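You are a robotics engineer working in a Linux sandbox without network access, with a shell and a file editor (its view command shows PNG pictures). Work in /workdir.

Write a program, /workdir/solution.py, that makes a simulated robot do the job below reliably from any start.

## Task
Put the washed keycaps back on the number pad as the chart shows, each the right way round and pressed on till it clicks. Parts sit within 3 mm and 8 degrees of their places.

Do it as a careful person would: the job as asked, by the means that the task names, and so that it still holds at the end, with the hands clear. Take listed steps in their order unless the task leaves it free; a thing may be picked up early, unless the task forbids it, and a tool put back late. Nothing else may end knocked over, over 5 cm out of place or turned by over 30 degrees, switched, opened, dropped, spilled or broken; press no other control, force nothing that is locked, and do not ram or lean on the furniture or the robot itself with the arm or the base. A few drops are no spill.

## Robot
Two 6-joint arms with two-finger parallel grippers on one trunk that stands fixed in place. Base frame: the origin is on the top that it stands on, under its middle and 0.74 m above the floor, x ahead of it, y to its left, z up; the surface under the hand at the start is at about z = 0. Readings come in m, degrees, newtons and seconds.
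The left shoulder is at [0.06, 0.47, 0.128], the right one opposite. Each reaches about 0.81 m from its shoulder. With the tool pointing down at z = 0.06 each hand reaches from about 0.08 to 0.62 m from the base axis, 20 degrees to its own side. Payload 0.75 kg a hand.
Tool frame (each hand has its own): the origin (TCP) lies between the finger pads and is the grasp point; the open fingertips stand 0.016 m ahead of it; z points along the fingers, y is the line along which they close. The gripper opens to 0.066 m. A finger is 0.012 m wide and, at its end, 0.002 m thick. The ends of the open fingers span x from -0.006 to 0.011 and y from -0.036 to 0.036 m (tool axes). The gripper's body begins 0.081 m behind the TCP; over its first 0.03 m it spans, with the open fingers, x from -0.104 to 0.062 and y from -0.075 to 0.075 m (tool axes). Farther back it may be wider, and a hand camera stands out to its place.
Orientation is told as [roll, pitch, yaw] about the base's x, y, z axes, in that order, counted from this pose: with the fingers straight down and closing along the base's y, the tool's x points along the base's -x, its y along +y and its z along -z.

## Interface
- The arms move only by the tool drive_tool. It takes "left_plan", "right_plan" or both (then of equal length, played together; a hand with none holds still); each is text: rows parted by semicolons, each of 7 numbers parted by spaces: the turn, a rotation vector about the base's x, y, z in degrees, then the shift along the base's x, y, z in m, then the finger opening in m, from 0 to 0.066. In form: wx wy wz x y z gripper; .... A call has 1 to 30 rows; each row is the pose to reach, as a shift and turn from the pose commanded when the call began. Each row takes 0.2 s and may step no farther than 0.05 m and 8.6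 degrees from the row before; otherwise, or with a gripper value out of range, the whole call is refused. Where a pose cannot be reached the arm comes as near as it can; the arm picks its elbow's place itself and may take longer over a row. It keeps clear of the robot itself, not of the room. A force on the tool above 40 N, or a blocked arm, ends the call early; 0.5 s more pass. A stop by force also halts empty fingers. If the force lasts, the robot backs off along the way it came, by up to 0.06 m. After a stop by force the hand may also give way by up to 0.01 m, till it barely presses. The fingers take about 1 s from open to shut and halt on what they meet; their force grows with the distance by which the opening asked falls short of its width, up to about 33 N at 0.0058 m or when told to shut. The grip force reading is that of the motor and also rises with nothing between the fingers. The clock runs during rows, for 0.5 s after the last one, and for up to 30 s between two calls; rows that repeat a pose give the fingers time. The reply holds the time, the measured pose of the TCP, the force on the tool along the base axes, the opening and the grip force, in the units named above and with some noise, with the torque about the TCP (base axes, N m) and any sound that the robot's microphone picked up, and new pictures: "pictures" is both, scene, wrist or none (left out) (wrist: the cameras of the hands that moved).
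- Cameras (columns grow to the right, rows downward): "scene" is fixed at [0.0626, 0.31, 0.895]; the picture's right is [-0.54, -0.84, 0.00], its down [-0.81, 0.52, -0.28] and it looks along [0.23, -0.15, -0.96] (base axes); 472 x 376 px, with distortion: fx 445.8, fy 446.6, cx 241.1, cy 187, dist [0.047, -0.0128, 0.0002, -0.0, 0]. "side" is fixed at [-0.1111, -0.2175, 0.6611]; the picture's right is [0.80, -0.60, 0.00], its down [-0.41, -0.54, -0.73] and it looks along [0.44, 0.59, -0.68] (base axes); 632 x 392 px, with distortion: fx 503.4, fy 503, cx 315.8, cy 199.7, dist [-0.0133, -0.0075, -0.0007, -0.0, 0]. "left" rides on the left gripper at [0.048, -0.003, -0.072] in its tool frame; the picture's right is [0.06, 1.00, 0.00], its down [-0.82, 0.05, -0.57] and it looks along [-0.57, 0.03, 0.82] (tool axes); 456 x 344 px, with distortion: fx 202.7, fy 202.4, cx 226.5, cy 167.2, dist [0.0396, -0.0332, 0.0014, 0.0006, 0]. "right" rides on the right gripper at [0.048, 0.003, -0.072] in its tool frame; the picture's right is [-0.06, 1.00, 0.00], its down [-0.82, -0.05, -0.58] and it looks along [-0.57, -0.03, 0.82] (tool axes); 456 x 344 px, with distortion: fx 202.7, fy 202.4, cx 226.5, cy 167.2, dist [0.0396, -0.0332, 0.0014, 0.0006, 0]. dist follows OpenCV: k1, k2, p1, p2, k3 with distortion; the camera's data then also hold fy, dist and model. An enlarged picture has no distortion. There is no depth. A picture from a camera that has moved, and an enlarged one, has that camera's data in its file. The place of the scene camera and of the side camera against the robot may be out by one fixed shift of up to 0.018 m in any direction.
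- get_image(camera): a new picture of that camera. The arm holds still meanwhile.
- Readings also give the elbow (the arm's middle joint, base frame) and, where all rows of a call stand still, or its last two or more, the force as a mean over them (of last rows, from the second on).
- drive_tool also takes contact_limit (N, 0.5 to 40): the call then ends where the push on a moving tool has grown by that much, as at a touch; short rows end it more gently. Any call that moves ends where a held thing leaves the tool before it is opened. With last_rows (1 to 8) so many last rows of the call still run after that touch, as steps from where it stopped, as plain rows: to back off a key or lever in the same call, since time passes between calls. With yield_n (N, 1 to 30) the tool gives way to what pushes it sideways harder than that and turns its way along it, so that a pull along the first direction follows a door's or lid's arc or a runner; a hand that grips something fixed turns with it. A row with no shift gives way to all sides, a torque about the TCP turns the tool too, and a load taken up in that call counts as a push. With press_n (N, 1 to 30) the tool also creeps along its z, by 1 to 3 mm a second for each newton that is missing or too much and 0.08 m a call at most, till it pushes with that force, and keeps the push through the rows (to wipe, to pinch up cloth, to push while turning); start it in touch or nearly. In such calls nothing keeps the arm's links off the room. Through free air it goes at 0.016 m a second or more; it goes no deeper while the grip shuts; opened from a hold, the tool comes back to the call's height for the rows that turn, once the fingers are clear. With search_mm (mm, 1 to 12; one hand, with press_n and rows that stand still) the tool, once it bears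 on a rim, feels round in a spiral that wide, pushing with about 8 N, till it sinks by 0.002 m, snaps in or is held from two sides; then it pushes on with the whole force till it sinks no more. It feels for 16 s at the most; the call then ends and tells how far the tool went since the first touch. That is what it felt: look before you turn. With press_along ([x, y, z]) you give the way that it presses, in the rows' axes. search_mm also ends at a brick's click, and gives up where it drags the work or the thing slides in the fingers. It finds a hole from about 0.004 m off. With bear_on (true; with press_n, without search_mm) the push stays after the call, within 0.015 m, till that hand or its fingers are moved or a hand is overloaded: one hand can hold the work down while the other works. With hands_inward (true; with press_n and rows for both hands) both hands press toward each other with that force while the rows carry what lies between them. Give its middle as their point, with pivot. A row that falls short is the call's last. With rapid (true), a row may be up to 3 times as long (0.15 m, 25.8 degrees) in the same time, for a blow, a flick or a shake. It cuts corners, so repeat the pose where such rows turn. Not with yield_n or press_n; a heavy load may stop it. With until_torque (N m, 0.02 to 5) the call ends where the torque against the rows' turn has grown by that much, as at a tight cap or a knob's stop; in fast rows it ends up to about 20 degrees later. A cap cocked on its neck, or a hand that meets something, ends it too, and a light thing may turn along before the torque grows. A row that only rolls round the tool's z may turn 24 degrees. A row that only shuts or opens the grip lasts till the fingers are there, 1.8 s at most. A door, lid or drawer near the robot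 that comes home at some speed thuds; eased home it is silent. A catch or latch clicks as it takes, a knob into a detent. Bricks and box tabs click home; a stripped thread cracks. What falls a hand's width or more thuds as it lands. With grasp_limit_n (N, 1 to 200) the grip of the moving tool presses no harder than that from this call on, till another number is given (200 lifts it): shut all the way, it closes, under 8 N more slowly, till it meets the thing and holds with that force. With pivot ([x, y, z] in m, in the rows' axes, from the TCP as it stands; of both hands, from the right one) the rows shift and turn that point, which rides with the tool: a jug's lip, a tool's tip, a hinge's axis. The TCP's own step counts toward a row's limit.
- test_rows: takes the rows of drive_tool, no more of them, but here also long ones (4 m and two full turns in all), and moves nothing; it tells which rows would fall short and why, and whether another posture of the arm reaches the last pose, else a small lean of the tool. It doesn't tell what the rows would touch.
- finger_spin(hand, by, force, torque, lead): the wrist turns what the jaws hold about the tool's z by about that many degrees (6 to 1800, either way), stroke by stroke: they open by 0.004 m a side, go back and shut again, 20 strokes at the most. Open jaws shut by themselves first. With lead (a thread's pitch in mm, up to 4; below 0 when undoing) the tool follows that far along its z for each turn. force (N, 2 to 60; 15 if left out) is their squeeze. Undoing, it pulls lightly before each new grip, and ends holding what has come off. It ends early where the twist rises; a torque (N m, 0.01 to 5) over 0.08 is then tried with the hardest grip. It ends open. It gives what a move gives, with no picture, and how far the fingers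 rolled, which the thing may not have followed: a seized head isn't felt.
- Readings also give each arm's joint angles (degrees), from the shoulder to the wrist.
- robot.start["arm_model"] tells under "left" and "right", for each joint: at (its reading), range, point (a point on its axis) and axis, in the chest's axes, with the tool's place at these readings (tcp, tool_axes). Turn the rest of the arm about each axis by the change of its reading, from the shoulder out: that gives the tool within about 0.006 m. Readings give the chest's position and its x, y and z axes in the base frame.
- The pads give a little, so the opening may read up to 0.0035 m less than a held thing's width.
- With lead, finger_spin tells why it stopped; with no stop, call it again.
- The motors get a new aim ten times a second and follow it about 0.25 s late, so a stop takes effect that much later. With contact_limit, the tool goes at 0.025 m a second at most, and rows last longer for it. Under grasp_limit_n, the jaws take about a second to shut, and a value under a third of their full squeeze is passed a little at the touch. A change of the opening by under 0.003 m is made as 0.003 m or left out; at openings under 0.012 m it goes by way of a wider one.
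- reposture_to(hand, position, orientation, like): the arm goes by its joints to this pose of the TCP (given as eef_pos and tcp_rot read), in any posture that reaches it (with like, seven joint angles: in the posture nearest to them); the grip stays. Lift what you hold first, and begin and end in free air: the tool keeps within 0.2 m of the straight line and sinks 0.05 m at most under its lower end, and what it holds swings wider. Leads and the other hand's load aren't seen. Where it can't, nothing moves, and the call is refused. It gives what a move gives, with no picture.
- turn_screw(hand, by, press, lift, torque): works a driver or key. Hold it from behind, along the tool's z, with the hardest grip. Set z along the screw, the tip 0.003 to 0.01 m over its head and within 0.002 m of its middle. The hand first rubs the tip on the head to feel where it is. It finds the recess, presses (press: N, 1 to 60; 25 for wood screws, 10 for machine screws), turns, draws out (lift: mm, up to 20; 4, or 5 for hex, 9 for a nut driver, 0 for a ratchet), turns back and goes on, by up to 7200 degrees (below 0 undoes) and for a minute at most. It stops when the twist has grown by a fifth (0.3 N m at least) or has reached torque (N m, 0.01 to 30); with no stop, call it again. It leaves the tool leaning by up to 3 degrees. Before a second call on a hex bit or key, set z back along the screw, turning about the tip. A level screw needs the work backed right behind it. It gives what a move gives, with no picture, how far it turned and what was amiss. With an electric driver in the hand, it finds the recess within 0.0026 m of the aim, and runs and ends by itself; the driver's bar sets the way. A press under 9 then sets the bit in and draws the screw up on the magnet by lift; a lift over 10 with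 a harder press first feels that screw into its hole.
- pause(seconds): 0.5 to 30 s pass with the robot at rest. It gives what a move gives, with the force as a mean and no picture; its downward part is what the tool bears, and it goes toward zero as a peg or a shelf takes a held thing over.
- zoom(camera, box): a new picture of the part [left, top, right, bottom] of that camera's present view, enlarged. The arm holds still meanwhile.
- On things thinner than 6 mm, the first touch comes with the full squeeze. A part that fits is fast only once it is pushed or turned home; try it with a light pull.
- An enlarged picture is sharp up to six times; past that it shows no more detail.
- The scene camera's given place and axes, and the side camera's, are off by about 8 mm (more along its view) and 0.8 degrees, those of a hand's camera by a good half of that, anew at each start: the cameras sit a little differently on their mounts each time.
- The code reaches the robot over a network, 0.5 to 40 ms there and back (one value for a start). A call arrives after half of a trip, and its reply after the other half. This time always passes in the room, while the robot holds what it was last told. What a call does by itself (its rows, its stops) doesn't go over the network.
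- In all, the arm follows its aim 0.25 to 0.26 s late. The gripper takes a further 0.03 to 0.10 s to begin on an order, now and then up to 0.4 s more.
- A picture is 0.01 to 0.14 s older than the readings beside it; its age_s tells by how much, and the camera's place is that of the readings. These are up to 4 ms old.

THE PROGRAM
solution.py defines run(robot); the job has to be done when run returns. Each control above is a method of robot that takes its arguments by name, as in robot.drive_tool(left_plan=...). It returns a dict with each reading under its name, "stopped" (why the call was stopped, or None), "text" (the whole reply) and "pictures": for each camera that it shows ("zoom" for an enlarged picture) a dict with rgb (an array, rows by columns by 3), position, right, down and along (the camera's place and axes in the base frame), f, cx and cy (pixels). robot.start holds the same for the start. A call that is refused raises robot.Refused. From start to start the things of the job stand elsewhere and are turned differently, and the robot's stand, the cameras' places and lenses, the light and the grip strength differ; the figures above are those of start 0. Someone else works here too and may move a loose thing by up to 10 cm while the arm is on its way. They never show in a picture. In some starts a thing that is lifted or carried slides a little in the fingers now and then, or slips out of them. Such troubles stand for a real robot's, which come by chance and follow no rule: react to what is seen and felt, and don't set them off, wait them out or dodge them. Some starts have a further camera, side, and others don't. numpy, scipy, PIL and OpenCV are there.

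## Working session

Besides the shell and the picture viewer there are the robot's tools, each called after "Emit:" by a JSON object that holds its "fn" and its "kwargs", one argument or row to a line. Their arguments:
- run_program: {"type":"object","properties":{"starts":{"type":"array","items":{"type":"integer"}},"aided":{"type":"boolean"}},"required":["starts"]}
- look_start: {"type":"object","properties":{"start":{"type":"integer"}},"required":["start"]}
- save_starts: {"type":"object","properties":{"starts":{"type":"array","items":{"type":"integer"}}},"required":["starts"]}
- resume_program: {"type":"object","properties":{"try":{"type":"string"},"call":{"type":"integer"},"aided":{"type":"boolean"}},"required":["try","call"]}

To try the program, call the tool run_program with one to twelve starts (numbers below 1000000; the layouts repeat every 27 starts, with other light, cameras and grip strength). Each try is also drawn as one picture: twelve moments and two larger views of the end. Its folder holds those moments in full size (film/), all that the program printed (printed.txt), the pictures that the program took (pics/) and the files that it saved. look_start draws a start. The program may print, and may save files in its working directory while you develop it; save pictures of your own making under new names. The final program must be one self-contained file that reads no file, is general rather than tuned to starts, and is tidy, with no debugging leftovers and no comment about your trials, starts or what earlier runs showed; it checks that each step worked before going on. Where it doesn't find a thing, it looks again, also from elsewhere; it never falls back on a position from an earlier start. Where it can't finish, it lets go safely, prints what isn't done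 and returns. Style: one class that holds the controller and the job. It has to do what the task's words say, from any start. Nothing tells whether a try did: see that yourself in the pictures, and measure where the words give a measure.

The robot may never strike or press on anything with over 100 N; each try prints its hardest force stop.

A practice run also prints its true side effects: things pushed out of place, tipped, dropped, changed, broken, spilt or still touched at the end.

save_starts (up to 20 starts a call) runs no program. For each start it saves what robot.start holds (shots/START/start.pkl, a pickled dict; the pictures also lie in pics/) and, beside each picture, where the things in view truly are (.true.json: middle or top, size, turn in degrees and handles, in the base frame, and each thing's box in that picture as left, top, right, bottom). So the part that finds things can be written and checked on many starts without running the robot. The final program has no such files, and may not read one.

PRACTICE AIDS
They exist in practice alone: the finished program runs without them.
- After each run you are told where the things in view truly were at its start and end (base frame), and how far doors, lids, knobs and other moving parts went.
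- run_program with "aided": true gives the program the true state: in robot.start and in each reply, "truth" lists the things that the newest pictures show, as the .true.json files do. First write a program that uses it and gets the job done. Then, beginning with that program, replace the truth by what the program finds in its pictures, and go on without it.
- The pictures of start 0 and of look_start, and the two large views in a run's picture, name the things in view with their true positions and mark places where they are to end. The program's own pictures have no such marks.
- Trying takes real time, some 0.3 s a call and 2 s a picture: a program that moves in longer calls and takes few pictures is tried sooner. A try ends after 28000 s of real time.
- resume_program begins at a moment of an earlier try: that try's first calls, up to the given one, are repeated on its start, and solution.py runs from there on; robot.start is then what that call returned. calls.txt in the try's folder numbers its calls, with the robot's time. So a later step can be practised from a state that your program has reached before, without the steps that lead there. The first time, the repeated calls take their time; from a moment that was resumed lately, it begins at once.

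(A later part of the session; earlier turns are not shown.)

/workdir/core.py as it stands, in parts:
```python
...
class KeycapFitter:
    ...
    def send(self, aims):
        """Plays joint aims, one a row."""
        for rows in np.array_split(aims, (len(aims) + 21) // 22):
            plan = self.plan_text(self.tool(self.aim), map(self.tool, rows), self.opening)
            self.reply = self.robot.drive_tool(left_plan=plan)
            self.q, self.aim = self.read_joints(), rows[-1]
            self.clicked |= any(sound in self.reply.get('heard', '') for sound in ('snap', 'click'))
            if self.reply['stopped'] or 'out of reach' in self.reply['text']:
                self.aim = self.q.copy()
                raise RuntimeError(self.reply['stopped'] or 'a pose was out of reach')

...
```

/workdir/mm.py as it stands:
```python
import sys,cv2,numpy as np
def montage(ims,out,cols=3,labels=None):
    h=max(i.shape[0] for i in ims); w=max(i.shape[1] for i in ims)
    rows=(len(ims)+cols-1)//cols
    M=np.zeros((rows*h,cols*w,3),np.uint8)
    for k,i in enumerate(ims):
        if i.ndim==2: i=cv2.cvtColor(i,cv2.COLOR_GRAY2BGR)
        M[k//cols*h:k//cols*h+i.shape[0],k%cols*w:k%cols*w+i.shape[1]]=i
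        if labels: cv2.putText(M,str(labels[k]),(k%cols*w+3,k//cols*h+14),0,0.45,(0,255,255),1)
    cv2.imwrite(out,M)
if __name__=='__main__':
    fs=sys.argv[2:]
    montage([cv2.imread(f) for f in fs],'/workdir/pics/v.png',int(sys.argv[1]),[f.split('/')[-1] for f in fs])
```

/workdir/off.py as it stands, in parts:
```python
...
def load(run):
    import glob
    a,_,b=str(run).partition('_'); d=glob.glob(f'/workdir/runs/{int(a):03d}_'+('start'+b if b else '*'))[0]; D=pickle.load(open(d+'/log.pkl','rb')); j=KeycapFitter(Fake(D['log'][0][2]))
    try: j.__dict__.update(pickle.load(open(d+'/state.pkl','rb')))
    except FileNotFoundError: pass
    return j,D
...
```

```bash
cd /workdir && cat src/30_look.py
```

```text
    # ------------------------------------------------------------------ pictures

    def full_view(self, q):
        """What the hand camera would take in at these joints, without the picture."""
        return SimpleNamespace(camera=self.camera(q), f=self.lens['f'], centre=np.array([self.lens['cx'], self.lens['cy']]))

    def snap(self, point=None, span=0.0):
        """An enlarged picture that spans so many metres round a point, or the whole view."""
        size = np.array(self.lens['rgb'].shape[1::-1])
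        view = self.full_view(self.q)
        corner, box, depth = np.zeros(2), size, view.camera[2, 3]
        if point is not None:
            depth = carry(inv(view.camera), point)[2]
            box = size * np.clip(view.f * span / depth / size[1], 1 / 6, 1)
            corner = np.clip(project(view, point) - box / 2, 0, size - box)
        reply = self.robot.zoom(camera='left', box=[int(round(v)) for v in (*corner, *corner + box)])
        picture = reply['pictures']['zoom']
        return self.develop(SimpleNamespace(
            rgb=picture['rgb'].astype(np.float32), f=picture['f'], centre=np.array([picture['cx'], picture['cy']]),
            camera=view.camera, q=self.q.copy(), pixel=depth / picture['f']))

    def viewpoint(self, point, distance, yaw, tilt=10 * DEG, roll=0.0, aside=0.0):
        """Joints at which the camera sees a point from that distance, clear of the fingers; or None."""
        hand = turn(z=yaw) @ turn(y=tilt) @ turn(x=roll) @ DOWN
        camera = hand @ inv(self.hand()) @ self.camera(self.q)
        ray = np.array([aside, -0.46, 1])
        hand[:3, 3] = point - carry(camera, ray / norm(ray) * distance)
        q = self.joints_for(hand) if hand[2, 3] > TRAVEL_Z else None
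        return q if q is not None and self.clearance(q) > 15 * MM else None

    def look_at(self, point, distance, span, attempt=0):
        """Brings the camera over a point and takes a picture. Later attempts look from other sides."""
        yaw = yaw_of(self.hand() @ DOWN) + attempt * 100 * DEG
        choices = itertools.product((0, 30, -30, 60, -60, 90, -90, 120, -120, 150, -150, 180), (10, -5, 25, -20, 40))
        for swing, tilt in sorted(choices, key=lambda c: abs(c[0]) + 5 * abs(c[1] - 10)):
            q = self.viewpoint(point, distance, yaw + swing * DEG, tilt * DEG)
            if q is not None and self.travel(q):
                return self.snap(point, span)
        return None

    # ------------------------------------------------------------------ the pad

    @staticmethod
    def red_spots(view):
        """Middles, in pixels, of the red patches that have the size of a switch's slider."""
        red, green, blue = cv2.split(blur(view.rgb, 0.7))
        excess = red - green - np.abs(green - blue)
        reach = int(view.f * 0.01 / view.camera[2, 3]) * 2 + 1
        peak = cv2.dilate(excess, np.ones((reach, reach), np.uint8))
        mask = (excess > 0.4 * peak) & (excess > 12) & (excess > 0.17 * red)
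        spots = []
        for contour in cv2.findContours(mask.astype(np.uint8), cv2.RETR_EXTERNAL, cv2.CHAIN_APPROX_SIMPLE)[0]:
            pixels = contour[:, 0]
            if np.any(pixels.min(0) == 0) or np.any(pixels.max(0) + 1 == mask.shape[::-1]):
                continue
            rim = pixels[:, None] + np.array([[0.4, 0], [-0.4, 0], [0, 0.4], [0, -0.4]])
            hull = cv2.convexHull(rim.reshape(-1, 2).astype(np.float32))[:, 0]
            area = cv2.contourArea((on_level(view, hull, SLIDER_Z)[:, :2] / SLIDER_WIDTH).astype(np.float32))
            moments = cv2.moments(hull)
            if 0.5 < area < 1.8:
                spots.append([moments['m10'] / moments['m00'], moments['m01'] / moments['m00'], area])
        spots = np.reshape(spots, (-1, 3))
        return spots[spots[:, 2] > 0.8 * np.median(spots[:, 2]), :2] if len(spots) else spots[:, :2]

    @staticmethod
    def stem_bias(view, pad, name):
        """How far the stem, seen aslant, draws a red patch's middle off that of the slider (pixels)."""
        outline = project(view, carry(pad, SITES[name] + RED_OUTLINE))
        moments = cv2.moments(cv2.convexHull(outline.astype(np.float32)))
        middle = project(view, carry(pad, SITES[name] + [0, 0, SLIDER_Z]))
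        return np.array([moments['m10'], moments['m01']]) / moments['m00'] - middle

    def match_keys(self, view):
        """Lays the pattern of the keys over the bare switches and the seated caps in a view.

        Returns the pad's rough pose and, for each key that is made out, where it is seen. Complex numbers stand for
        places on the table here.
        """
        pixels = self.red_spots(view)
        spots = on_level(view, pixels, SLIDER_Z) @ PLANAR
        caps = self.read_caps(view, shift(z=SEAT_Z)) if self.seated else {}
        caps = {name: pose for name, pose in caps.items() if name in self.seated}
        sites = {name: site @ PLANAR for name, site in SITES.items()}
        bare = [name for name in CHART if name not in self.seated]
        pads = [self.pad] + [pose @ shift(*-SITES[name]) for name, pose in caps.items()]
        trials = [(np.exp(1j * yaw_of(pad)), pad[:3, 3] @ PLANAR) for pad in pads]
        trials += [((b - a) / (t - s), a - s * (b - a) / (t - s))
                   for a, b in itertools.combinations(spots, 2) if abs(abs(b - a) / PITCH - 1) < 0.2
                   for s, t in itertools.permutations(map(sites.get, bare), 2) if abs(t - s) < 1.01 * PITCH]
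        spins, origins = np.array(trials).T[..., None]
        marks = {name: pose[None, :3, 3] @ PLANAR for name, pose in caps.items()}
        marks.update({name: spots for name in bare if len(spots)})
        gaps = {name: np.abs(sites[name] * spins + origins - marks[name]) for name in marks}
        best = np.argmax(sum(gap.min(1) < 4 * MM for gap in gaps.values()))
        pad = flat(origins[best, 0].real, origins[best, 0].imag, np.angle(spins[best, 0]))
        askew = [name for name, pose in caps.items() if abs(difference(pose, pad)[5]) > 8 * DEG]
        return pad, {name: caps[name][:3, 3] if name in caps else
                     on_level(view, pixels[gap[best].argmin()] - self.stem_bias(view, pad, name), SLIDER_Z)[0]
                     for name, gap in gaps.items() if gap[best].min() < 4 * MM and name not in askew}

    def track_pad(self, view):
        """Updates the pad's pose from a view and returns the keys made out; none if the view leaves it in doubt."""
        pad, found = self.match_keys(view)
        stayed = norm(difference(pad, self.pad) * [1, 1, 1, 0.05, 0.05, 0.05]) < 5 * MM
        if len(found) + 2 * len(self.seated & set(found)) < (3 if stayed else 14):
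            return {}
        sites, seen = np.array([SITES[name] for name in found]), np.array(list(found.values()))

        def misses(values):
            return np.r_[(carry(pad @ flat(*values), sites) - seen)[:, :2].ravel(), 0.01 * values[2]] / MM

        self.pad = pad @ flat(*least_squares(misses, np.zeros(3), loss='soft_l1', f_scale=0.15, x_scale=[MM, MM, DEG]).x)
        return found

    def look_at_pad(self, side=0):
        """Has a look at the whole pad, and looks round for it if it has been moved. Returns the keys made out."""
        middle = carry(self.pad, [0, 0, STEM_Z])
        ring = [middle + 0.085 * np.array([np.cos(angle), np.sin(angle), 0]) for angle in np.arange(0, 360, 45) * DEG]
        for attempt, place in enumerate([middle, middle] + ring):
            view = self.look_at(place, 0.24, 0.15 if attempt else 0.125, attempt == 1 if attempt else side)
            pad, found = self.match_keys(view) if view else (None, {})
            if 3 <= len(found) < len(CHART) - 4:
                view = self.look_at(carry(pad, [0, 0, STEM_Z]), 0.24, 0.15)
            found = self.track_pad(view) if view else {}
            if len(found) >= len(CHART) - 6:
                return found
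        raise RuntimeError('the number pad is lost from sight')

    # ------------------------------------------------------------------ calibration

    def adjust(self, sightings):
        """Fits the arm's errors and the pad's pose to all views of the switches."""
        spread = np.r_[1 * DEG, 1 * DEG, 1 * DEG, [4 * DEG] * 3, [15 * MM] * 3, [0.3 * DEG] * 3,
                       [0.2 * DEG] * 3, [4 * MM] * 3, [0.5 * DEG] * 3]

        def misses(values):
            errors, pad = values[:-3], flat(*values[-3:])
            parts = [0.3 * errors / spread, 100 * difference(self.true_tool(HOME, errors), self.tool(HOME))[:2]]
            for view, found in sightings:
                points = carry(pad, [SITES[name] + [0, 0, SLIDER_Z] for name in found])
                pixels = project(view, points, self.camera(view.q, errors))
                parts.append((pixels - project(view, list(found.values()))).ravel() * 200 / view.f)
            return np.concatenate(parts)

        fit = least_squares(misses, np.r_[self.errors, self.pad[:2, 3], yaw_of(self.pad)], loss='soft_l1', f_scale=0.5,
                            x_scale=np.r_[spread, 0.01, 0.01, 0.05], max_nfev=20)
        self.errors, self.pad = fit.x[:-3], flat(*fit.x[-3:])
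        return np.median(np.abs(fit.fun[len(spread) + 2:])) * MM

    def overview(self):
        """Wide pictures of the bench from high up, taken one by one as they are asked for."""
        for azimuth, roll in ((45, 45), (45, 135), (25, -45), (65, 0), (45, -120)):
            if self.travel(np.array([azimuth, -5, 98, 0, 92, roll]) * DEG):
                yield self.snap()

    def find_bare_pad(self, wide_views):
        """Goes to where the wide pictures show the most red specks, until all switches are made out there."""
        places = []
        for view in wide_views:
            spots = on_level(view, self.red_spots(view), SLIDER_Z)
            for spot in spots:
                near = spots[norm(spots - spot, axis=1) < 0.06]
                places.append((len(near), near.mean(0)))
        places.sort(key=lambda place: -place[0])
        for attempt, (_, place) in enumerate(places[:40:5]):
            view = self.look_at(place, 0.26, 0.17, attempt)
            pad, found = self.match_keys(view) if view else (None, {})
            if len(found) >= len(CHART) - 1:
                self.pad, self.chart_x = pad, max(self.chart_x, pad[0, 3] + 0.09)
                return view, found
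        raise RuntimeError('the number pad is nowhere to be seen')

    def calibrate(self):
        """Finds the pad, and from many views of it how far the arm and its camera are from their readings."""
        wide_views = list(itertools.islice(self.overview(), 4))
        self.measure_friction()
        sightings = [self.find_bare_pad(wide_views)]
        self.adjust(sightings)
        toward = self.pad[:2, 3] - self.arm.points[1, :2]
        for swing, tilt, roll, aside, distance in CALIBRATION_VIEWS:
            middle = carry(self.pad, [0, 0, SLIDER_Z])
            yaw = np.arctan2(toward[1], toward[0]) + swing * DEG
            for share in (1, 0.5, 0):
                q = self.viewpoint(middle, distance, yaw, (10 + share * tilt) * DEG, share * roll * DEG, share * aside)
                if q is not None and self.travel(q):
                    view = self.snap(middle, 0.115)
                    pad, found = self.match_keys(view)
                    if len(found) >= 13 and norm(difference(pad, self.pad)[3:]) < 15 * DEG:
                        sightings.append((view, found))
                        residue = self.adjust(sightings)
                    break
        if len(sightings) < 6 or residue > 0.6 * MM:
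            raise RuntimeError('the arm could not be calibrated on the pad')
        self.residue = residue, len(sightings)
```

```bash
cd /workdir && cat src/40_caps.py
```

```text
    # ------------------------------------------------------------------ reading caps

    @staticmethod
    def draw_faces():
        """The ink on the top face of each cap."""
        legends = np.frombuffer(zlib.decompress(base64.b64decode(LEGENDS)), np.uint8).reshape(-1, 42, 48)
        faces = {}
        for name, legend in zip(CHART, legends):
            wider, deeper = EXTRA[name]
            columns, rows = 48 + round(wider / LEGEND_STEP), 50 + round(deeper / LEGEND_STEP)
            aside, ahead = np.meshgrid(np.arange(columns) - (columns - 1) / 2, np.arange(rows) - (rows - 1) / 2)
            along = (BAR_LENGTH + wider) / 2 / LEGEND_STEP - np.abs(aside)
            across = BAR_WIDTH / 2 / LEGEND_STEP - np.abs(ahead - (BAR_AHEAD + deeper / 2) / LEGEND_STEP)
            face = np.clip(along + 0.5, 0, 1) * np.clip(across + 0.5, 0, 1)
            face[:42, columns // 2 - 24:columns // 2 + 24] = legend / 5
            faces[name] = face.astype(np.float32)
        return faces

    @staticmethod
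    def develop(view):
        """Adds to a view its ink: the share of the red light that thin dark strokes swallow."""
        light = blur(((view.rgb[..., 0] + 2) / 255) ** 2.2, max(0.1 * MM / view.pixel, 0.5))
        reach = int(3 * MM / view.pixel) | 1
        darkness = 1 - light / cv2.morphologyEx(light, cv2.MORPH_CLOSE, np.ones((reach, reach), np.uint8))
        shading = float(min(0.035 * MM / view.pixel, 0.2))
        view.ink = np.maximum(darkness - shading, 0)
        return view

    @staticmethod
    def bars(view, plane):
        """Pose and length of what may be a cap's bar in a plane: a straight stroke with a blank strip in front."""
        scale = view.pixel / (0.2 * MM)
        shades = cv2.resize(view.ink, None, fx=scale, fy=scale, interpolation=cv2.INTER_CUBIC)
        edges = cv2.createLineSegmentDetector().detect(np.clip(shades * 200, 0, 255).astype(np.uint8))[0]
        if edges is None:
            return
        ends = on_level(relative(view, plane), (edges.reshape(-1, 2) + 0.5) / scale - 0.5, 0) @ [1, 1j, 0]
        for left, right in ends.reshape(-1, 2):
            middle, length = (left + right) / 2, abs(right - left)
            if 6 * MM < length < 12 * MM or 21 * MM < length < 35 * MM:
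                bar = plane @ flat(middle.real, middle.imag, np.angle(right - left)) @ shift(y=BAR_WIDTH * 0.7)
                profile = rectify(view, view.ink, bar, (24, 9), LEGEND_STEP).mean(1)
                if profile[4] - profile[-1] > 0.15 and profile[3:6].max() > profile[:2].min() + 0.03:
                    yield bar, length

    def faces_compared(self, view, name, pose, sigma):
        """A cap's face as seen at a pose and as it should look, equally blurred."""
        face = self.faces[name]
        return (blur(rectify(view, view.ink, pose, face.shape[::-1], LEGEND_STEP), sigma),
                blur(face, np.hypot(sigma, view.pixel / LEGEND_STEP)))

    def likeness(self, view, name, pose, sigma=1.2):
        """Correlation of the face seen with the cap's own: the worst of the whole, the legend and the bar."""
        seen, drawn = self.faces_compared(view, name, pose, sigma)
        return min(unit(seen[part, 1:-1]) @ unit(drawn[part, 1:-1]) for part in (np.s_[1:], np.s_[2:-10], np.s_[-12:]))

    def plain_face(self, view, name, pose, shadow):
        """Whether a face lies wholly in the picture and has one colour, but for a shadow, wherever it has no print."""
        face = self.faces[name]
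        colours = rectify(view, view.rgb, pose, face.shape[::-1], LEGEND_STEP)[blur(face, 2) < 0.03]
        dark, middle, light = np.percentile(colours, [3, 50, 97], axis=0)
        orange = middle[0] > 2 * middle[2]
        return dark[0] > shadow * light[0] and orange == (name == 'enter')

    def fit_legend(self, view, name, pose, free):
        """Moves a cap's pose along its free axes till its legend covers the one seen."""
        steps = np.diag([0.08 * MM] * 3 + [0.8 * DEG] * 3)[list(free)]

        def seen(at, sigma):
            return unit(blur(rectify(view, view.ink, at, self.faces[name].shape[::-1], LEGEND_STEP), sigma))

        for sigma in np.repeat([4, 2, 1], len(free) // 2 + 1):
            here, drawn = map(unit, self.faces_compared(view, name, pose, sigma))
            slopes = np.array([seen(pose @ motion(step), sigma) - seen(pose @ motion(-step), sigma) for step in steps]) / 2
            damping = (3e-5 if sigma > 1 else 1e-6) * np.eye(len(steps))
            move = np.linalg.solve(slopes @ slopes.T + damping, slopes @ (drawn - here))
            pose = pose @ motion(move @ steps / max(1, np.abs(move).max() / 15))
        return pose

    def read_caps(self, view, plane, names=CHART, free=LEVEL):
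        """The poses of those of the named caps whose tops a view shows in or near a plane."""
        readings, caps = [], {}
        for bar, length in self.bars(view, plane):
            guesses = {name: bar @ shift(y=BAR_AHEAD + EXTRA[name][1] / 2)
                       for name in names if (length > 17 * MM) == (EXTRA[name][0] > 0)}
            scores = {name: self.likeness(view, name, guess, 3) for name, guess in guesses.items()}
            for name in sorted(scores, key=scores.get)[-4:]:
                if scores[name] > (0.5 if free is LEVEL else 0.2):
                    pose = self.fit_legend(view, name, guesses[name], free)
                    readings.append((self.likeness(view, name, pose), name, pose))
        view.readings = []
        for score, name, pose in sorted(readings, key=lambda reading: -reading[0]):
            alone = all(norm(pose[:3, 3] - other[:3, 3]) > 12 * MM for other in caps.values())
            if score > 0.78 and alone and name not in caps and self.plain_face(view, name, pose, 0.25 if score > 0.9 else 0.6):
                caps[name] = pose
                view.readings.append((score, name, pose))
        return caps

    # ------------------------------------------------------------------ finding things

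    def note_caps(self, view):
        """Records the caps that a view shows upright on the table."""
        caps = {name: pose for name, pose in self.read_caps(view, shift(z=CAP_HEIGHT)).items()
                if name not in self.seated and box_distance(pose[None, :3, 3], self.pad @ PAD_TOP, PAD_HALF) > 0}
        self.loose.update(caps)
        for pose in caps.values():
            self.chart_x = max(self.chart_x, pose[0, 3] + 0.018)
            self.wall_y = max(self.wall_y, pose[1, 3] + 0.05)
            self.neighbour_y = min(self.neighbour_y, pose[1, 3] - 0.03)
        return caps

    def in_sight(self, point):
        """Whether the camera has a good view of a point from where it is."""
        view = self.full_view(self.q)
        ray = point - view.camera[:3, 3]
        column, row = (project(view, point) - view.centre) / view.f
        margin = 0.06 / norm(ray)
        return (abs(column) < 1.1 - margin and -0.8 + margin < row < -0.2 - margin
                and norm(ray) < 0.45 and ray[2] < -0.75 * norm(ray))

    def survey(self, names, near, attempt=0):
        """Looks over the bench tile by tile, outward from a place, till the named caps are found."""
        tiles = [np.array([x, y, CAP_HEIGHT]) for x in np.arange(0.05, 0.56, 0.1) for y in np.arange(-0.13, 0.58, 0.1)]
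        tiles = [tile for tile in tiles if norm(tile[:2] - self.arm.points[1, :2]) > 0.05]
        tiles.sort(key=lambda tile: norm(tile[:2] - near[:2]))
        while tiles and not set(names) <= set(self.loose):
            index = next((i for i, tile in enumerate(tiles[:12 * len(names)]) if self.in_sight(tile)), None)
            tile = tiles.pop(index or 0)
            view = self.look_at(tile, 0.34, 0.15, attempt) if index is None else self.snap(tile, 0.15)
            if view:
                self.note_caps(view)
```

```bash
cd /workdir && cat src/50_job.py src/99_tail.py; cat build.sh full.py tracer.py tr.sh
```

```text
    # ------------------------------------------------------------------ picking up

    def on_stem(self, name, height=RIM_Z):
        return self.pad @ shift(*SITES[name]) @ shift(z=height)

    @staticmethod
    def backed_off(hand, height):
        """The hand drawn back along its fingers till it is at a height."""
        return hand @ shift(z=(height - hand[2, 3]) / hand[2, 2])

    @staticmethod
    def width_across(name, grip):
        """Width of a cap's foot along the line on which the fingers close."""
        return CAP_WIDTH + EXTRA[name] @ np.abs(grip[:2, 1])

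    def finger_room(self, name, hand, opening):
        """Least distance of the open fingers from the pad and the other loose caps."""
        fingers = carry(hand, [[x * (5 * MM + 0.2 * back), y * (opening / 2 + 1.5 * MM + 0.35 * back), -back]
                               for x in (-1, 0, 1) for y in (-1, 1) for back in np.array([0, 5, 12, 25]) * MM])
        blocks = [(pose, (CAP_WIDTH + EXTRA[other]) / 2) for other, pose in self.loose.items() if other != name]
        blocks += [(self.on_stem(other, SEAT_Z), (CAP_WIDTH + EXTRA[other]) / 2) for other in self.seated]
        return min(box_distance(fingers, *block) for block in blocks + [(self.pad @ PAD_TOP, PAD_HALF)])

    def awkwardness(self, hand, height):
        """How ill a pose of the hand and the way down to it suit the arm: 0 at best, infinite if they are not possible."""
        postures = [self.joints_for(pose) for pose in (hand, self.backed_off(hand, height))]
        if any(q is None for q in postures):
            return np.inf
        room = min(map(self.clearance, postures))
        stretch = max(0, 50 * DEG - postures[0][2]) / (8 * DEG)
        return max(0, 15 * MM - room) / (3 * MM) + stretch if room > -3 * MM else np.inf

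    def grips(self, name):
        """The ways to take a cap, the best first: what speaks against each, and the hand's pose in the cap's frame."""
        cap, rated = self.loose[name], []
        for side, lean in itertools.product((0, 90, 180, 270), (0, 10, -10, 20, -20, 30, -30, 40, -40)):
            depth = GRIP_DEPTH - 0.25 * FINGER_END * abs(np.sin(lean * DEG))
            grip = turn(z=side * DEG) @ shift(z=-depth) @ turn(y=lean * DEG) @ DOWN
            width = self.width_across(name, grip)
            cost = self.awkwardness(cap @ grip, TRAVEL_Z)
            if cost < np.inf:
                cost += min(self.awkwardness(self.on_stem(name) @ grip, PAD_VIEW_Z), 10)
                cost += max(0, 3 * MM - self.finger_room(name, cap @ grip, width + 8 * MM)) / MM
                cost += 0.7 * (self.finger_room(name, self.on_stem(name, SEAT_Z) @ grip, width) < 2 * MM)
                swing = abs(self.joints_for(cap @ grip)[5] - self.q[5])
                rated.append((cost + abs(lean - 3) / 10 + swing / 5 + width / PITCH, grip))
        return sorted(rated, key=lambda entry: entry[0])

    def hover(self, hand, height):
        """Goes to stand over a pose of the hand, if the arm can get there and go on down to it."""
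        above, below = self.joints_for(self.backed_off(hand, height)), self.joints_for(hand @ shift(z=6 * MM))
        return above is not None and below is not None and self.travel(above, [below])

    def still_there(self, name, span):
        """Looks at a loose cap from where the hand is, and tells whether it lies as it was last seen."""
        before = self.loose.pop(name)
        self.note_caps(self.snap(before[:3, 3], span))
        moved = difference(self.loose[name], before) if name in self.loose else np.ones(6)
        return norm(moved[:3]) < 8 * MM and norm(moved[3:]) < 10 * DEG

    def reach_for(self, name):
        """Brings the open fingers just over a cap. Returns the grip to take, or None if the cap has been moved."""
        for _, grip in self.grips(name):
            self.opening = self.width_across(name, grip) + 8 * MM
            if self.hover(self.loose[name] @ grip, TRAVEL_Z):
                break
        else:
            raise RuntimeError('the arm cannot get at it')
        if not self.still_there(name, 0.07):
            return None
        self.move_to(shift(z=12 * MM) @ self.loose[name] @ grip)
        return grip if self.still_there(name, 0.045) else None

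    def pick_up(self, name):
        place = self.hand()[:3, 3]
        for _ in range(4):
            self.find([name], place)
            place = self.loose[name][:3, 3]
            grip = self.reach_for(name)
            if grip is not None:
                break
            self.rise()
        else:
            raise RuntimeError('it does not stay where it is seen')
        goal = self.loose[name] @ grip
        self.lower(goal, 4 * MM, 0.8)
        for _ in range(3):
            if self.lower(goal, 0)[2] < 0.6 * MM:
                break
        self.set_opening(0)
        self.held = inv(self.hand()) @ self.loose.pop(name)
        self.held[1, 3] = 0
        if not self.gripped(name):
            self.let_go(TRAVEL_Z)
            raise RuntimeError('the fingers did not close on it')
        self.rise()

    def gripped(self, name):
        """Whether the fingers stand as far apart as the cap holds them."""
        return abs(self.width_across(name, inv(self.held)) - 3.5 * MM - self.reply['left_gripper_width']) < 3.5 * MM

    def check_grip(self, name):
        if not self.gripped(name):
            raise RuntimeError('it slipped in the fingers')

    def measure_held(self, name):
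        """Sees how the cap sits in the fingers. A legend tells little about tilt, so it must show one plainly."""
        self.check_grip(name)
        expected = self.hand() @ self.held
        view = self.snap(expected[:3, 3], 0.028 + EXTRA[name].max())
        poses = [self.read_caps(view, expected, [name], free).get(name) for free in (PARALLEL, ANY_WAY)]
        scores = [0 if pose is None else self.likeness(view, name, pose) for pose in poses]
        if not any(scores):
            raise RuntimeError('it is not seen in the fingers')
        self.held = inv(self.hand()) @ poses[int(scores[1] > scores[0] + 0.02)]

    def rise(self, height=TRAVEL_Z):
        """Lifts the hand clear: straight up at first, then back along its fingers."""
        hand = self.hand()
        if hand[2, 3] < height - 12 * MM:
            lifted = shift(z=12 * MM) @ hand
            path = [self.solve(self.hand, pose, self.q) for pose in (lifted, self.backed_off(lifted, height))]
            self.glide([q for q in path if q is not None], 0.02)

    # ------------------------------------------------------------------ seating

    def keys_round(self, name):
        """Tracks the pad by the keys that the camera sees from over a key, and returns them."""
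        return self.track_pad(self.snap(carry(self.pad, SITES[name] * 0.7 + [0, 0, SEAT_Z]), 0.075))

    def bring_to_stem(self, name):
        """Carries the held cap to just over its stem. Tells whether that can be done with it held as it is."""
        for _ in range(3):
            self.check_grip(name)
            before = self.on_stem(name)
            if not self.hover(before @ inv(self.held), PAD_VIEW_Z):
                return False
            self.check_grip(name)
            if self.keys_round(name) and norm(difference(self.on_stem(name), before)[:3]) < 8 * MM:
                break
            self.look_at_pad()
        else:
            raise RuntimeError('its switch is not made out')
        for _ in range(3):
            self.move_to(self.on_stem(name, RIM_Z + 15 * MM) @ inv(self.held))
            self.measure_held(name)
            miss = difference(self.on_stem(name), self.hand() @ self.held)
            if norm(miss[:2]) < 4 * MM and norm(miss[3:]) < 3 * DEG:
                break
        return True

    def slip_on(self, name):
        """Lowers the held cap between its neighbours till the stem is in its socket, and tells whether it is."""
        goal = self.on_stem(name) @ inv(self.held)
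        miss = (self.hand() - goal)[:3, 3]
        for gap in (11.5, 10.5, 9.5):
            if norm(miss[:2]) > 1.5 * MM:
                miss = self.lower(goal, gap * MM, 0.8)
        self.lower(goal, 6.5 * MM, 0.8)
        free = min(self.push(), 3)
        for gap in (2.8, 1.6, 0.8):
            if self.push() > free + 4.5:
                return False
            if norm(self.lower(goal, gap * MM)[:2]) < 0.9 * MM:
                break
        miss = self.lower(goal, -2.4 * MM, 0.5)
        for _ in range(5):
            if miss[2] < -1.2 * MM or self.push() > free + 10:
                break
            miss = self.lower(goal, miss[2] + (-1 if self.push() < free + 4 else 0.5) * MM)
        return miss[2] < -1.2 * MM

    def push(self):
        return self.reply['left_ft_force'][2]

    def press(self):
        """Presses straight down, harder and harder till the cap clicks, and eases off again."""
        rest = self.aim
        yielding = -self.jacobian(self.q, carry(self.tool(self.q), TIPS[:3, 3]))[2] / STIFFNESS
        for force in (22, 27, 31, 31):
            if not self.clicked:
                self.nudge(yielding * np.clip(force - self.push(), 0, 20), 3)
        self.nudge(rest - self.aim)

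    def let_go(self, height):
        self.set_opening(self.reply['left_gripper_width'] + 3.2 * MM)
        self.held = None
        self.rise(height)

    def seat(self, name):
        """Sets the held cap on its stem, presses it home and sees that it stays there."""
        self.clicked = False
        for _ in range(3):
            if not self.bring_to_stem(name):
                raise RuntimeError('it cannot be set on as it is held')
            if self.slip_on(name):
                self.press()
            if self.clicked:
                break
            self.rise(PAD_VIEW_Z)
        else:
            raise RuntimeError('it does not click on')
        self.seated.add(name)
        self.let_go(PAD_VIEW_Z)
        if name not in self.keys_round(name):
            self.inspect()

    def inspect(self):
        """Looks the pad over, from several sides if need be. A cap that is not seen in its place counts as missing."""
        unseen = set(self.seated)
        for side in (0, 1, 1):
            if unseen:
                unseen -= set(self.look_at_pad(side))
        self.seated -= unseen

    def find(self, names, near):
        for attempt in range(3):
            self.survey(names, near, attempt)
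        if not set(names) <= set(self.loose):
            raise RuntimeError('it is nowhere to be seen')

    # ------------------------------------------------------------------ the job

    def free_places(self):
        """Places on the table where the hand works with ease, those with the most room first."""
        def room(place):
            gaps = [norm(place - pose[:3, 3]) - EXTRA[name].max() / 2 for name, pose in self.loose.items()]
            return min(gaps + [box_distance([place], self.pad @ PAD_TOP, PAD_HALF), self.chart_x - 0.06 - place[0],
                               place[1] - self.neighbour_y - 0.04])

        places = [self.arm.points[1] * [1, 1, 0] + reach * np.array([np.cos(angle), -np.sin(angle), 0])
                  for reach in np.arange(0.3, 0.43, 0.02) for angle in np.arange(15, 80, 4) * DEG]
        return sorted(places, key=room, reverse=True)

    def put_down(self, name):
        """Stands the held cap on a free place, from where it can be taken anew."""
        for place in self.free_places()[:12]:
            poses = [flat(*place[:2], yaw * DEG, CAP_HEIGHT) for yaw in range(0, 360, 30)]
            cap = min(poses, key=lambda pose: self.awkwardness(pose @ inv(self.held), TRAVEL_Z))
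            goal = cap @ inv(self.held)
            if self.awkwardness(goal, TRAVEL_Z) < np.inf and self.hover(goal, TRAVEL_Z):
                self.move_to(shift(z=12 * MM) @ goal)
                self.lower(goal, 4 * MM)
                self.lower(goal, 0.5 * MM)
                self.let_go(TRAVEL_Z)
                self.loose[name] = cap
                return
        raise RuntimeError('there is no place to put a cap down')

    def free_hand(self, name):
        """Gets the hand empty and clear after a step has gone wrong."""
        if self.held is not None and self.clicked:
            self.seated.add(name)
            self.let_go(PAD_VIEW_Z)
        self.rise(PAD_VIEW_Z)
        if self.held is not None and self.reply['left_gripper_width'] > 3 * MM:
            self.put_down(name)
        self.held = None

    def fit(self, name):
        self.clicked = False
        try:
            self.pick_up(name)
            self.seat(name)
        except (RuntimeError, self.robot.Refused) as trouble:
            print(f'Cap "{name}" needs another try: {trouble}')
            self.free_hand(name)

    def run(self):
        try:
            self.park_right_arm()
            self.calibrate()
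            self.survey(CHART, self.pad[:3, 3])
            for _ in range(4):
                for name in CHART:
                    if name not in self.seated:
                        self.fit(name)
                self.inspect()
                if len(self.seated) == len(CHART):
                    break
        except (RuntimeError, self.robot.Refused) as trouble:
            print(f'The work cannot go on: {trouble}')
        missing = [name for name in CHART if name not in self.seated]
        print('Not on the pad: ' + ', '.join(missing) if missing else 'All caps are on the pad.')


def run(robot):
    KeycapFitter(robot).run()
cd /workdir; cat src/*.py > core.py; python3 -c "import core"
import sys; sys.path.insert(0,'/workdir')
from tracer import *
def run(robot):
    r=Spy(robot); j=Traced(r)
    try: j.run()
    finally: r.save(V=j.V)
from wrap import *
import traceback
class Traced(KeycapFitter):
    V=[]; cur=''
    def say(s,*a): print('#%d %.0fs'%(len(s.robot.log)-1,s.reply['time']),s.cur,*a,file=open('trace.txt','a'))
    def snap(s,*a,**k):
        v=super().snap(*a,**k); s.robot.log[-1][2].pop('pictures',None)
        s.V.append((f'#{len(s.robot.log)-1} {s.cur} '+sys._getframe(1).f_code.co_name,SimpleNamespace(**{**vars(v),'rgb':v.rgb.astype(np.uint8),'ink':None}))); return v
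    def lower(s,goal,gap,*a):
        m=super().lower(goal,gap,*a); s.steps.append('%.1f:(%.1f %.1f %.1f)%.0fN'%(gap/MM,*m/MM,s.push())); return m
    def pick_up(s,name):
        s.cur=name; s.steps=[]; s.keep(); super().pick_up(name); s.say('picked',*s.steps,'w',s.reply['left_gripper_width'],'held',s.grip())
    def grip(s):
        g=inv(s.held); k=round(yaw_of(g@DOWN)/np.pi*2); return show(turn(z=-k*np.pi/2)@g@DOWN).round(1),k
    def measure_held(s,name): super().measure_held(name); s.say('   held',s.grip(),'pad',show(s.pad)[[0,1,5]])
    def slip_on(s,name):
        s.steps=[]; r=super().slip_on(name); s.say('   slip',r,*s.steps); return r
    def nudge(s,*a):
        super().nudge(*a)
        if sys._getframe(1).f_code.co_name=='press': s.steps.append('%.1f%s'%((s.hand()@s.held)[2,3]/MM,np.round(s.reply['left_ft_force']).astype(int)))
    def press(s): s.steps=[]; super().press(); s.say('   press',s.clicked,*s.steps)
    def seat(s,name): r=super().seat(name); s.say('   done pad',show(s.pad)[[0,1,5]]); return r
    def free_hand(s,name): s.say('TROUBLE',traceback.format_exc(limit=-2).replace('\n',' | ')[-400:]); super().free_hand(name)
    def keep(s): pickle.dump({k:v for k,v in state(s).items() if k not in('faces',)},open(f'state{len(s.robot.log)-1}.pkl','wb'))
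def resume_traced(robot,path):
    r,j=resume(robot,path); j.__class__=Traced; return r,j
sed 's/TROUBLE.*\(RuntimeError\|Refused\)/TROUBLE/; s/array//g; s/  */ /g; s/; the commanded pose.*//' /workdir/runs/$1/trace.txt
```

```bash
cd /workdir && cat wrap.py off.py ls_.py vv.py drop.py solution.py; ls runs; nproc; free -g; df -h . | tail -1
```

```text
import sys,time,pickle; sys.path.insert(0,'/workdir')
from core import *
import core
np.set_printoptions(suppress=True,linewidth=200,precision=2)
class Spy:
    def __init__(s,r): s.r=r; s.start=r.start; s.Refused=r.Refused; s.log=[('start',{},r.start)]; s.t={}; s.base=set(r.start)
    def __getattr__(s,n):
        def f(**k):
            t=time.time(); x=getattr(s.r,n)(**k); a=s.t.setdefault(n,[0,0]); a[0]+=1; a[1]+=time.time()-t
            s.log.append((n,k,x))
            ex={a:b for a,b in x.items() if a not in s.base and 'allow' not in a and 'mean' not in a and a!='truth' and b!='snap' and not a.startswith('stop')}
            if n not in('zoom','test_rows') and (ex or x['stopped']): print('   #%d'%(len(s.log)-1),x.get('time'),str(x['stopped'])[:75],str(ex)[:300],file=open('trace.txt','a'))
            return x
        return f
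    def save(s,**k): print(s.t); pickle.dump(dict(log=s.log,**k),open('log.pkl','wb'))
def show(T): d=difference(T,np.eye(4)); return np.r_[d[:3]/MM,d[3:]/DEG]
def state(j): return {k:v for k,v in j.__dict__.items() if k!='robot'}
def truth(j): return {t['name'].replace(' keycap',''):t for t in j.reply.get('truth',[])}
def resume(robot,path):
    r=Spy(robot); j=KeycapFitter.__new__(KeycapFitter); j.__dict__.update(pickle.load(open(path,'rb'))); j.robot=r
    j.faces=j.draw_faces(); r.base|=set(j.reply)
    return r,j
from wrap import *
from mm import montage
class Fake:
    class Refused(Exception): pass
    def __init__(s,st): s.start=st
def load(run):
    import glob
    a,_,b=str(run).partition('_'); d=glob.glob(f'/workdir/runs/{int(a):03d}_'+('start'+b if b else '*'))[0]; D=pickle.load(open(d+'/log.pkl','rb')); j=KeycapFitter(Fake(D['log'][0][2]))
    try: j.__dict__.update(pickle.load(open(d+'/state.pkl','rb')))
    except FileNotFoundError: pass
    return j,D
def bgr(a): return np.clip(a,0,255).astype(np.uint8)[:,:,::-1].copy()
def at(run,call):
    """controller state nearest before a call, with joints as at that call"""
    import glob,re
    a,_,b=str(run).partition('_'); d=glob.glob(f'/workdir/runs/{int(a):03d}_'+('start'+b if b else '*'))[0]
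    if at.d!=d: at.D=None; at.D=pickle.load(open(d+'/log.pkl','rb')); at.d=d
    D=at.D
    n=max(k for k in (int(re.findall(r'state(\d+)',f)[0]) for f in glob.glob(d+'/state*.pkl')) if k<=call)
    j=KeycapFitter.__new__(KeycapFitter); j.__dict__.update(pickle.load(open(f'{d}/state{n}.pkl','rb'))); j.faces=j.draw_faces()
    j.reply=[x for n_,k,x in D['log'][:call+1] if 'left_eef_pos' in x][-1]; j.q=j.read_joints(); j.robot=Fake(None)
    return j,D
at.d=None
def view(D,call):
    v=[v for l,v in D['V'] if l.startswith(f'#{call} ')][0]; v=SimpleNamespace(**vars(v)); v.rgb=v.rgb.astype(np.float32); return KeycapFitter.develop(v)
from off import *
run,n,a,b=sys.argv[1],sys.argv[2],int(sys.argv[3]),int(sys.argv[4])
for k in range(a,b+1):
    j,D=at(run,k); f,arg,x=D['log'][k]
    if f=='drive_tool':
        t=[t for t in x.get('truth',[]) if t['name'].startswith(n+' k')]; h=j.hand()
        print(k,len(arg['left_plan'].split(';')),x['time'],(h[:3,3]/MM).round(1),'tilt %.0f'%(np.arccos(-h[2,2])/DEG),(j.q/DEG).round().astype(int),np.round(x['left_ft_force']).astype(int),x['left_gripper_width'],t and [t[0][q] for q in('centre','yaw','tilt')],x.get('heard',''),str(x['stopped'] or '')[:17])
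    elif f=='test_rows' and 'short' in x['text']: print(k,x['text'][:200])
import sys
from off import *
import glob
a,_,b=sys.argv[1].partition('_'); d=glob.glob(f'/workdir/runs/{int(a):03d}_'+('start'+b if b else '*'))[0]
D=pickle.load(open(d+'/log.pkl','rb'))
V=D['V']; lab=[v[0] if isinstance(v,tuple) else i for i,v in enumerate(V)]; V=[v[1] if isinstance(v,tuple) else v for v in V]
cols=int(sys.argv[2]) if len(sys.argv)>2 else 3
s=float(sys.argv[3]) if len(sys.argv)>3 else 1
sl=eval('slice(%s)'%sys.argv[4]) if len(sys.argv)>4 else slice(None)
montage([cv2.resize(bgr(v.rgb),None,fx=s,fy=s,interpolation=cv2.INTER_AREA) for v in V[sl]],'pics/v.png',cols,lab[sl])
import sys; sys.path.insert(0,'/workdir')
from tracer import *
def views_round(j,point,span,dist=.24):
    V=[j.look_at(point,dist,span)]
    if V[0] is None: return []
    yaw=yaw_of(j.hand()@DOWN)
    for tilt,aside in((-15,0),(10,.55),(35,0),(10,-.55)):
        for share,swing in itertools.product((1,.6),(0,25,-25)):
            q=j.viewpoint(point,dist,yaw+swing*DEG,(10+share*(tilt-10))*DEG,0,share*aside)
            if q is not None and j.travel(q): V.append(j.snap(point,span)); break
    return [SimpleNamespace(**{**vars(v),'rgb':v.rgb.astype(np.uint8),'ink':None}) for v in V]
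def run(robot):
    r=Spy(robot); j=Traced(r); sets=[]; rng=np.random.default_rng(int(abs(robot.start['left_eef_pos'][0])*1e4))
    def record(point,span):
        V=views_round(j,point,span)
        sets.append(dict(views=V,point=point,truth=truth(j),pad=j.pad.copy(),seated=set(j.seated),loose=dict(j.loose),call=len(r.log)-1)); j.keep()
    try:
        j.park_right_arm(); j.calibrate(); j.survey(CHART,j.pad[:3,3]); j.say(len(j.loose),'found')
        off=np.mean([np.array(truth(j)[n]['centre'])-j.loose[n][:3,3] for n in j.loose if n in truth(j)],0)
        names=[n for n in CHART if n not in('zero','dot')]
        for n in ['num','slash','star','minus','seven','eight']: j.fit(n)
        rest=[n for n in names if n not in j.seated]; rng.shuffle(rest)
        table=j.free_places()[0]
        for i,n in enumerate(rest):
            try:
                j.pick_up(n)
                if i%3==0: p=table+np.r_[rng.uniform(-.03,.03,2),0]; z=TRAVEL_Z
                else: p=carry(j.pad,np.r_[rng.uniform(-.035,.035),rng.uniform(-.045,.045),0]); z=rng.choice([.055,.065,.078])
                goal=shift(*(p-j.hand()[:3,3])[:2],.04-j.hand()[2,3])@j.hand()
                if not j.hover(goal,z): j.hover(j.on_stem(n)@inv(j.held),z)
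                j.opening=.026; j.held=None
                j.move_to(shift(*rng.uniform(-.02,.02,2),.005)@j.hand())
                j.rise(.1); t=truth(j).get(n); j.say('dropped',i%3==0,z,(p+off).round(3)*1000,t and (t['centre'],t['tilt']))
                if i%3==2: record(carry(j.pad,[0,0,.025]),.15)
            except (RuntimeError,r.Refused) as e: print(n,e); j.free_hand(n)
        record(table,.15)
    finally: r.save(V=j.V); pickle.dump(sets,open('sets.pkl','wb'))
import sys; sys.path.insert(0,'/workdir')
from tracer import *
def run(robot):
    r,j=resume_traced(robot,'/workdir/runs/021_start7/state%d.pkl'%93)
    send=j.send
    def tsend(aims):
        try: send(aims)
        finally:
            t=truth(j).get(j.cur)
            if j.opening==0 and t: j.say(j.reply['left_gripper_width'],j.reply['left_grip_force'],'F',j.push(),(j.hand()[:3,3]/MM).round(),((np.array(t['centre'])-j.hand()[:3,3])/MM).round(1),t['tilt'])
    j.send=tsend; j.keep=lambda:None
    core.GRIP_DEPTH=9*MM
    robot.drive_tool(left_plan='0 0 0 0 0 0 0.066',grasp_limit_n=12)
    for n in ['num','num','slash','star','minus','seven','eight']:
        try:
            j.pick_up(n); home=j.hand()@j.held
            j.hover(j.on_stem(n)@inv(j.held),PAD_VIEW_Z); j.measure_held(n); j.put_down(n)
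        except RuntimeError as e: j.say(e); j.held=None; j.rise()
    r.save(V=j.V)
003_start1
004_start1
005_start1
006_start1
007_start1
008_start1
008_start2
008_start3
009_start1
010_start1
011_start1
012_start1
013_start1
014_start1
015_start0
015_start1
015_start2
015_start3
016_start1
017_start1
018_start1
019_start1
020_start0
020_start1
020_start2
020_start3
021_start4
021_start5
021_start6
021_start7
022_start7
023_start7
024_start7
2
               total        used        free      shared  buff/cache   available
Mem:               3           0           3           0           0           3
Swap:              0           0           0
/dev/vda        252G  4.4G   77G   6% /
```

View /workdir/start0/pics/000_scene.png

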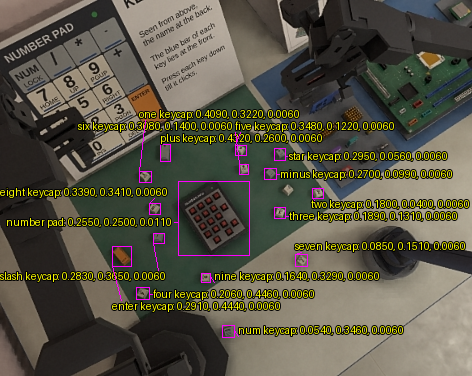

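```bash
cd /workdir && cat > t1.py <<'E'
from off import *
import glob,re
seen=set()
for d in sorted(glob.glob('runs/02[0-4]_*')):
    D=pickle.load(open(d+'/log.pkl','rb'))
    for k,(f,a,x) in enumerate(D['log']):
        if f=='drive_tool' and (x['stopped'] or 'out of reach' in x['text']):
            key=re.sub(r'[\d.-]+','',str(x['stopped']))[:40]
            if key not in seen or not x['stopped']:
                seen.add(key); print(d,k,len(a['left_plan'].split(';')),[l for l in x['text'].split('\n') if not l.startswith(('left_','right_','chest'))],{k:v for k,v in x.items() if k.startswith('stop') and k!='stopped'})
    D=None
E
python3 t1.py; sh tr.sh 021_start7 | grep -n -A6 -B3 TROUBLE | cut -c1-260 | head -60
```

```text
runs/020_start0 187 9 ['time: 181.4', "left joints allow a turn about the tool's z of: [110.0, -230.0]", 'stopped in row 3 (left hand): the held thing left the tool; the commanded pose is now the measured one'] {'stopped in row 3 (left hand)': 'the held thing left the tool; the commanded pose is now the measured one'}
runs/021_start6 376 10 ['time: 451.3', "left joints allow a turn about the tool's z of: [50.0, -300.0]", 'stops so far: 1, the hardest at 40 N', 'stopped in row 3 (left hand): the force on the tool passed its limit at 40 N (the readings are from after the stop); the commanded pose is now the measured one'] {'stops so far': '1, the hardest at 40 N', 'stopped in row 3 (left hand)': 'the force on the tool passed its limit at 40 N (the readings are from after the stop); the commanded pose is now the measured one'}
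runs/021_start7 318 3 ['time: 374.8', "left hand out of reach, approached as far as the arm can: row 2 (row 2: the arm would meet the robot's body; short by 0.004 m and 0.0 degrees)", "left joints allow a turn about the tool's z of: [90.0, 0.0]"] {}
runs/021_start7 319 10 ['time: 375.5', "left hand out of reach, approached as far as the arm can: row 1 (row 1: the arm would meet the robot's body; short by 0.009 m and 2.0 degrees)", "left joints allow a turn about the tool's z of: [90.0, 0.0]"] {}
1-#93 87s 17 found
2-#103 103s num picked 4.0:(0.4 1.0 4.5)1N 0.0:(0.1 0.7 0.1)2N w 0.0142 held (([-0.7, -0. , -3.8, -0. , 29.9, -0. ]), 1)
3:#105 104s num TROUBLE: stopped in row 7 (left hand): the held thing left the tool
4-#116 120s slash picked 4.0:(-1.7 -1.7 3.7)1N 0.0:(-1.5 -1.4 1.0)2N 0.0:(-0.1 -0.0 -0.9)1N w 0.0142 held (([ 0.1, -0. , -4.5, -0.1, 20.1, -0.1]), 1)
5-#121 124s slash held (([ 0. , -0.2, -3.8, -0.1, 20.1, -0.2]), 1) pad [250. 249.09 -89.75]
6-#124 127s slash slip True 6.5:(1.5 -0.5 6.1)1N 2.8:(-0.3 0.2 2.6)1N -2.4:(-0.8 0.1 -2.8)1N
7-#127 131s slash press True 34.5[ 1 0 14] 33.0[ 2 0 21] 33.6[0 1 0]
8-#130 134s slash done pad [248.45 249.15 -89.72]
9-#140 148s star picked 4.0:(-1.2 -0.1 3.6)1N 0.0:(-0.1 0.3 0.9)1N 0.0:(-0.6 0.9 -0.6)2N w 0.0145 held (([ 0.2, -0. , -5.9, -0.2, 0.1, 0.2]), -2)
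--
29-#240 272s nine picked 4.0:(-0.1 0.2 3.9)2N 0.0:(0.1 0.1 1.2)1N 0.0:(-0.6 -0.8 -1.2)0N w 0.0152 held (([-0.7, 0. , -4.4, 0.1, 30. , 0. ]), 1)
30-#244 279s nine dropped True 0.06 [124. 191. -6.] ([0.137, 0.185, 0.008], 100)
31-#254 294s num picked 4.0:(0.2 0.3 4.3)2N 0.0:(-0.1 -0.1 1.1)1N 0.0:(-0.2 1.2 -1.2)1N w 0.0142 held (([-1.5, 0. , -4.4, 0.1, 20.1, -0.1]), 0)
32:#256 296s num TROUBLE: stopped in row 6 (left hand): the held thing left the tool
33-#267 311s enter picked 4.0:(0.2 0.3 4.0)1N 0.0:(-0.9 0.6 -0.1)2N w 0.0142 held (([ 0.1, -0. , -5. , -0.3, -0. , -0.1]), 1)
34-#271 318s enter dropped False 0.065 [231. 243. -6.] ([0.237, 0.233, 0.029], 20)
35-#292 338s plus picked 4.0:(-0.4 -0.1 3.4)1N 0.0:(-0.6 0.3 0.2)3N w 0.0139 held (([ 1.4, -0. , -4.7, -0. , 0.2, -0.1]), 1)
36-#296 346s plus dropped True 0.06 [120. 146. -6.] ([0.124, 0.144, 0.006], 0)
37-#305 357s six picked 4.0:(0.6 0.9 3.7)2N 0.0:(-0.1 0.3 0.2)1N w 0.0139 held (([-0.8, -0. , -4.3, -0.1, 0.1, 0.1]), 1)
38-#309 362s six dropped False 0.055 [255. 215. -6.] ([0.225, 0.159, 0.006], 180)
39:#318 375s two TROUBLE: a pose was out of reach | Traceback (most recent call last):
  File "/workdir/t1.py", line 5, in <module>
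    D=pickle.load(open(d+'/log.pkl','rb'))
                  ~~~~^^^^^^^^^^^^^^^^^^^
FileNotFoundError: [Errno 2] No such file or directory: 'runs/022_start7/log.pkl'
```

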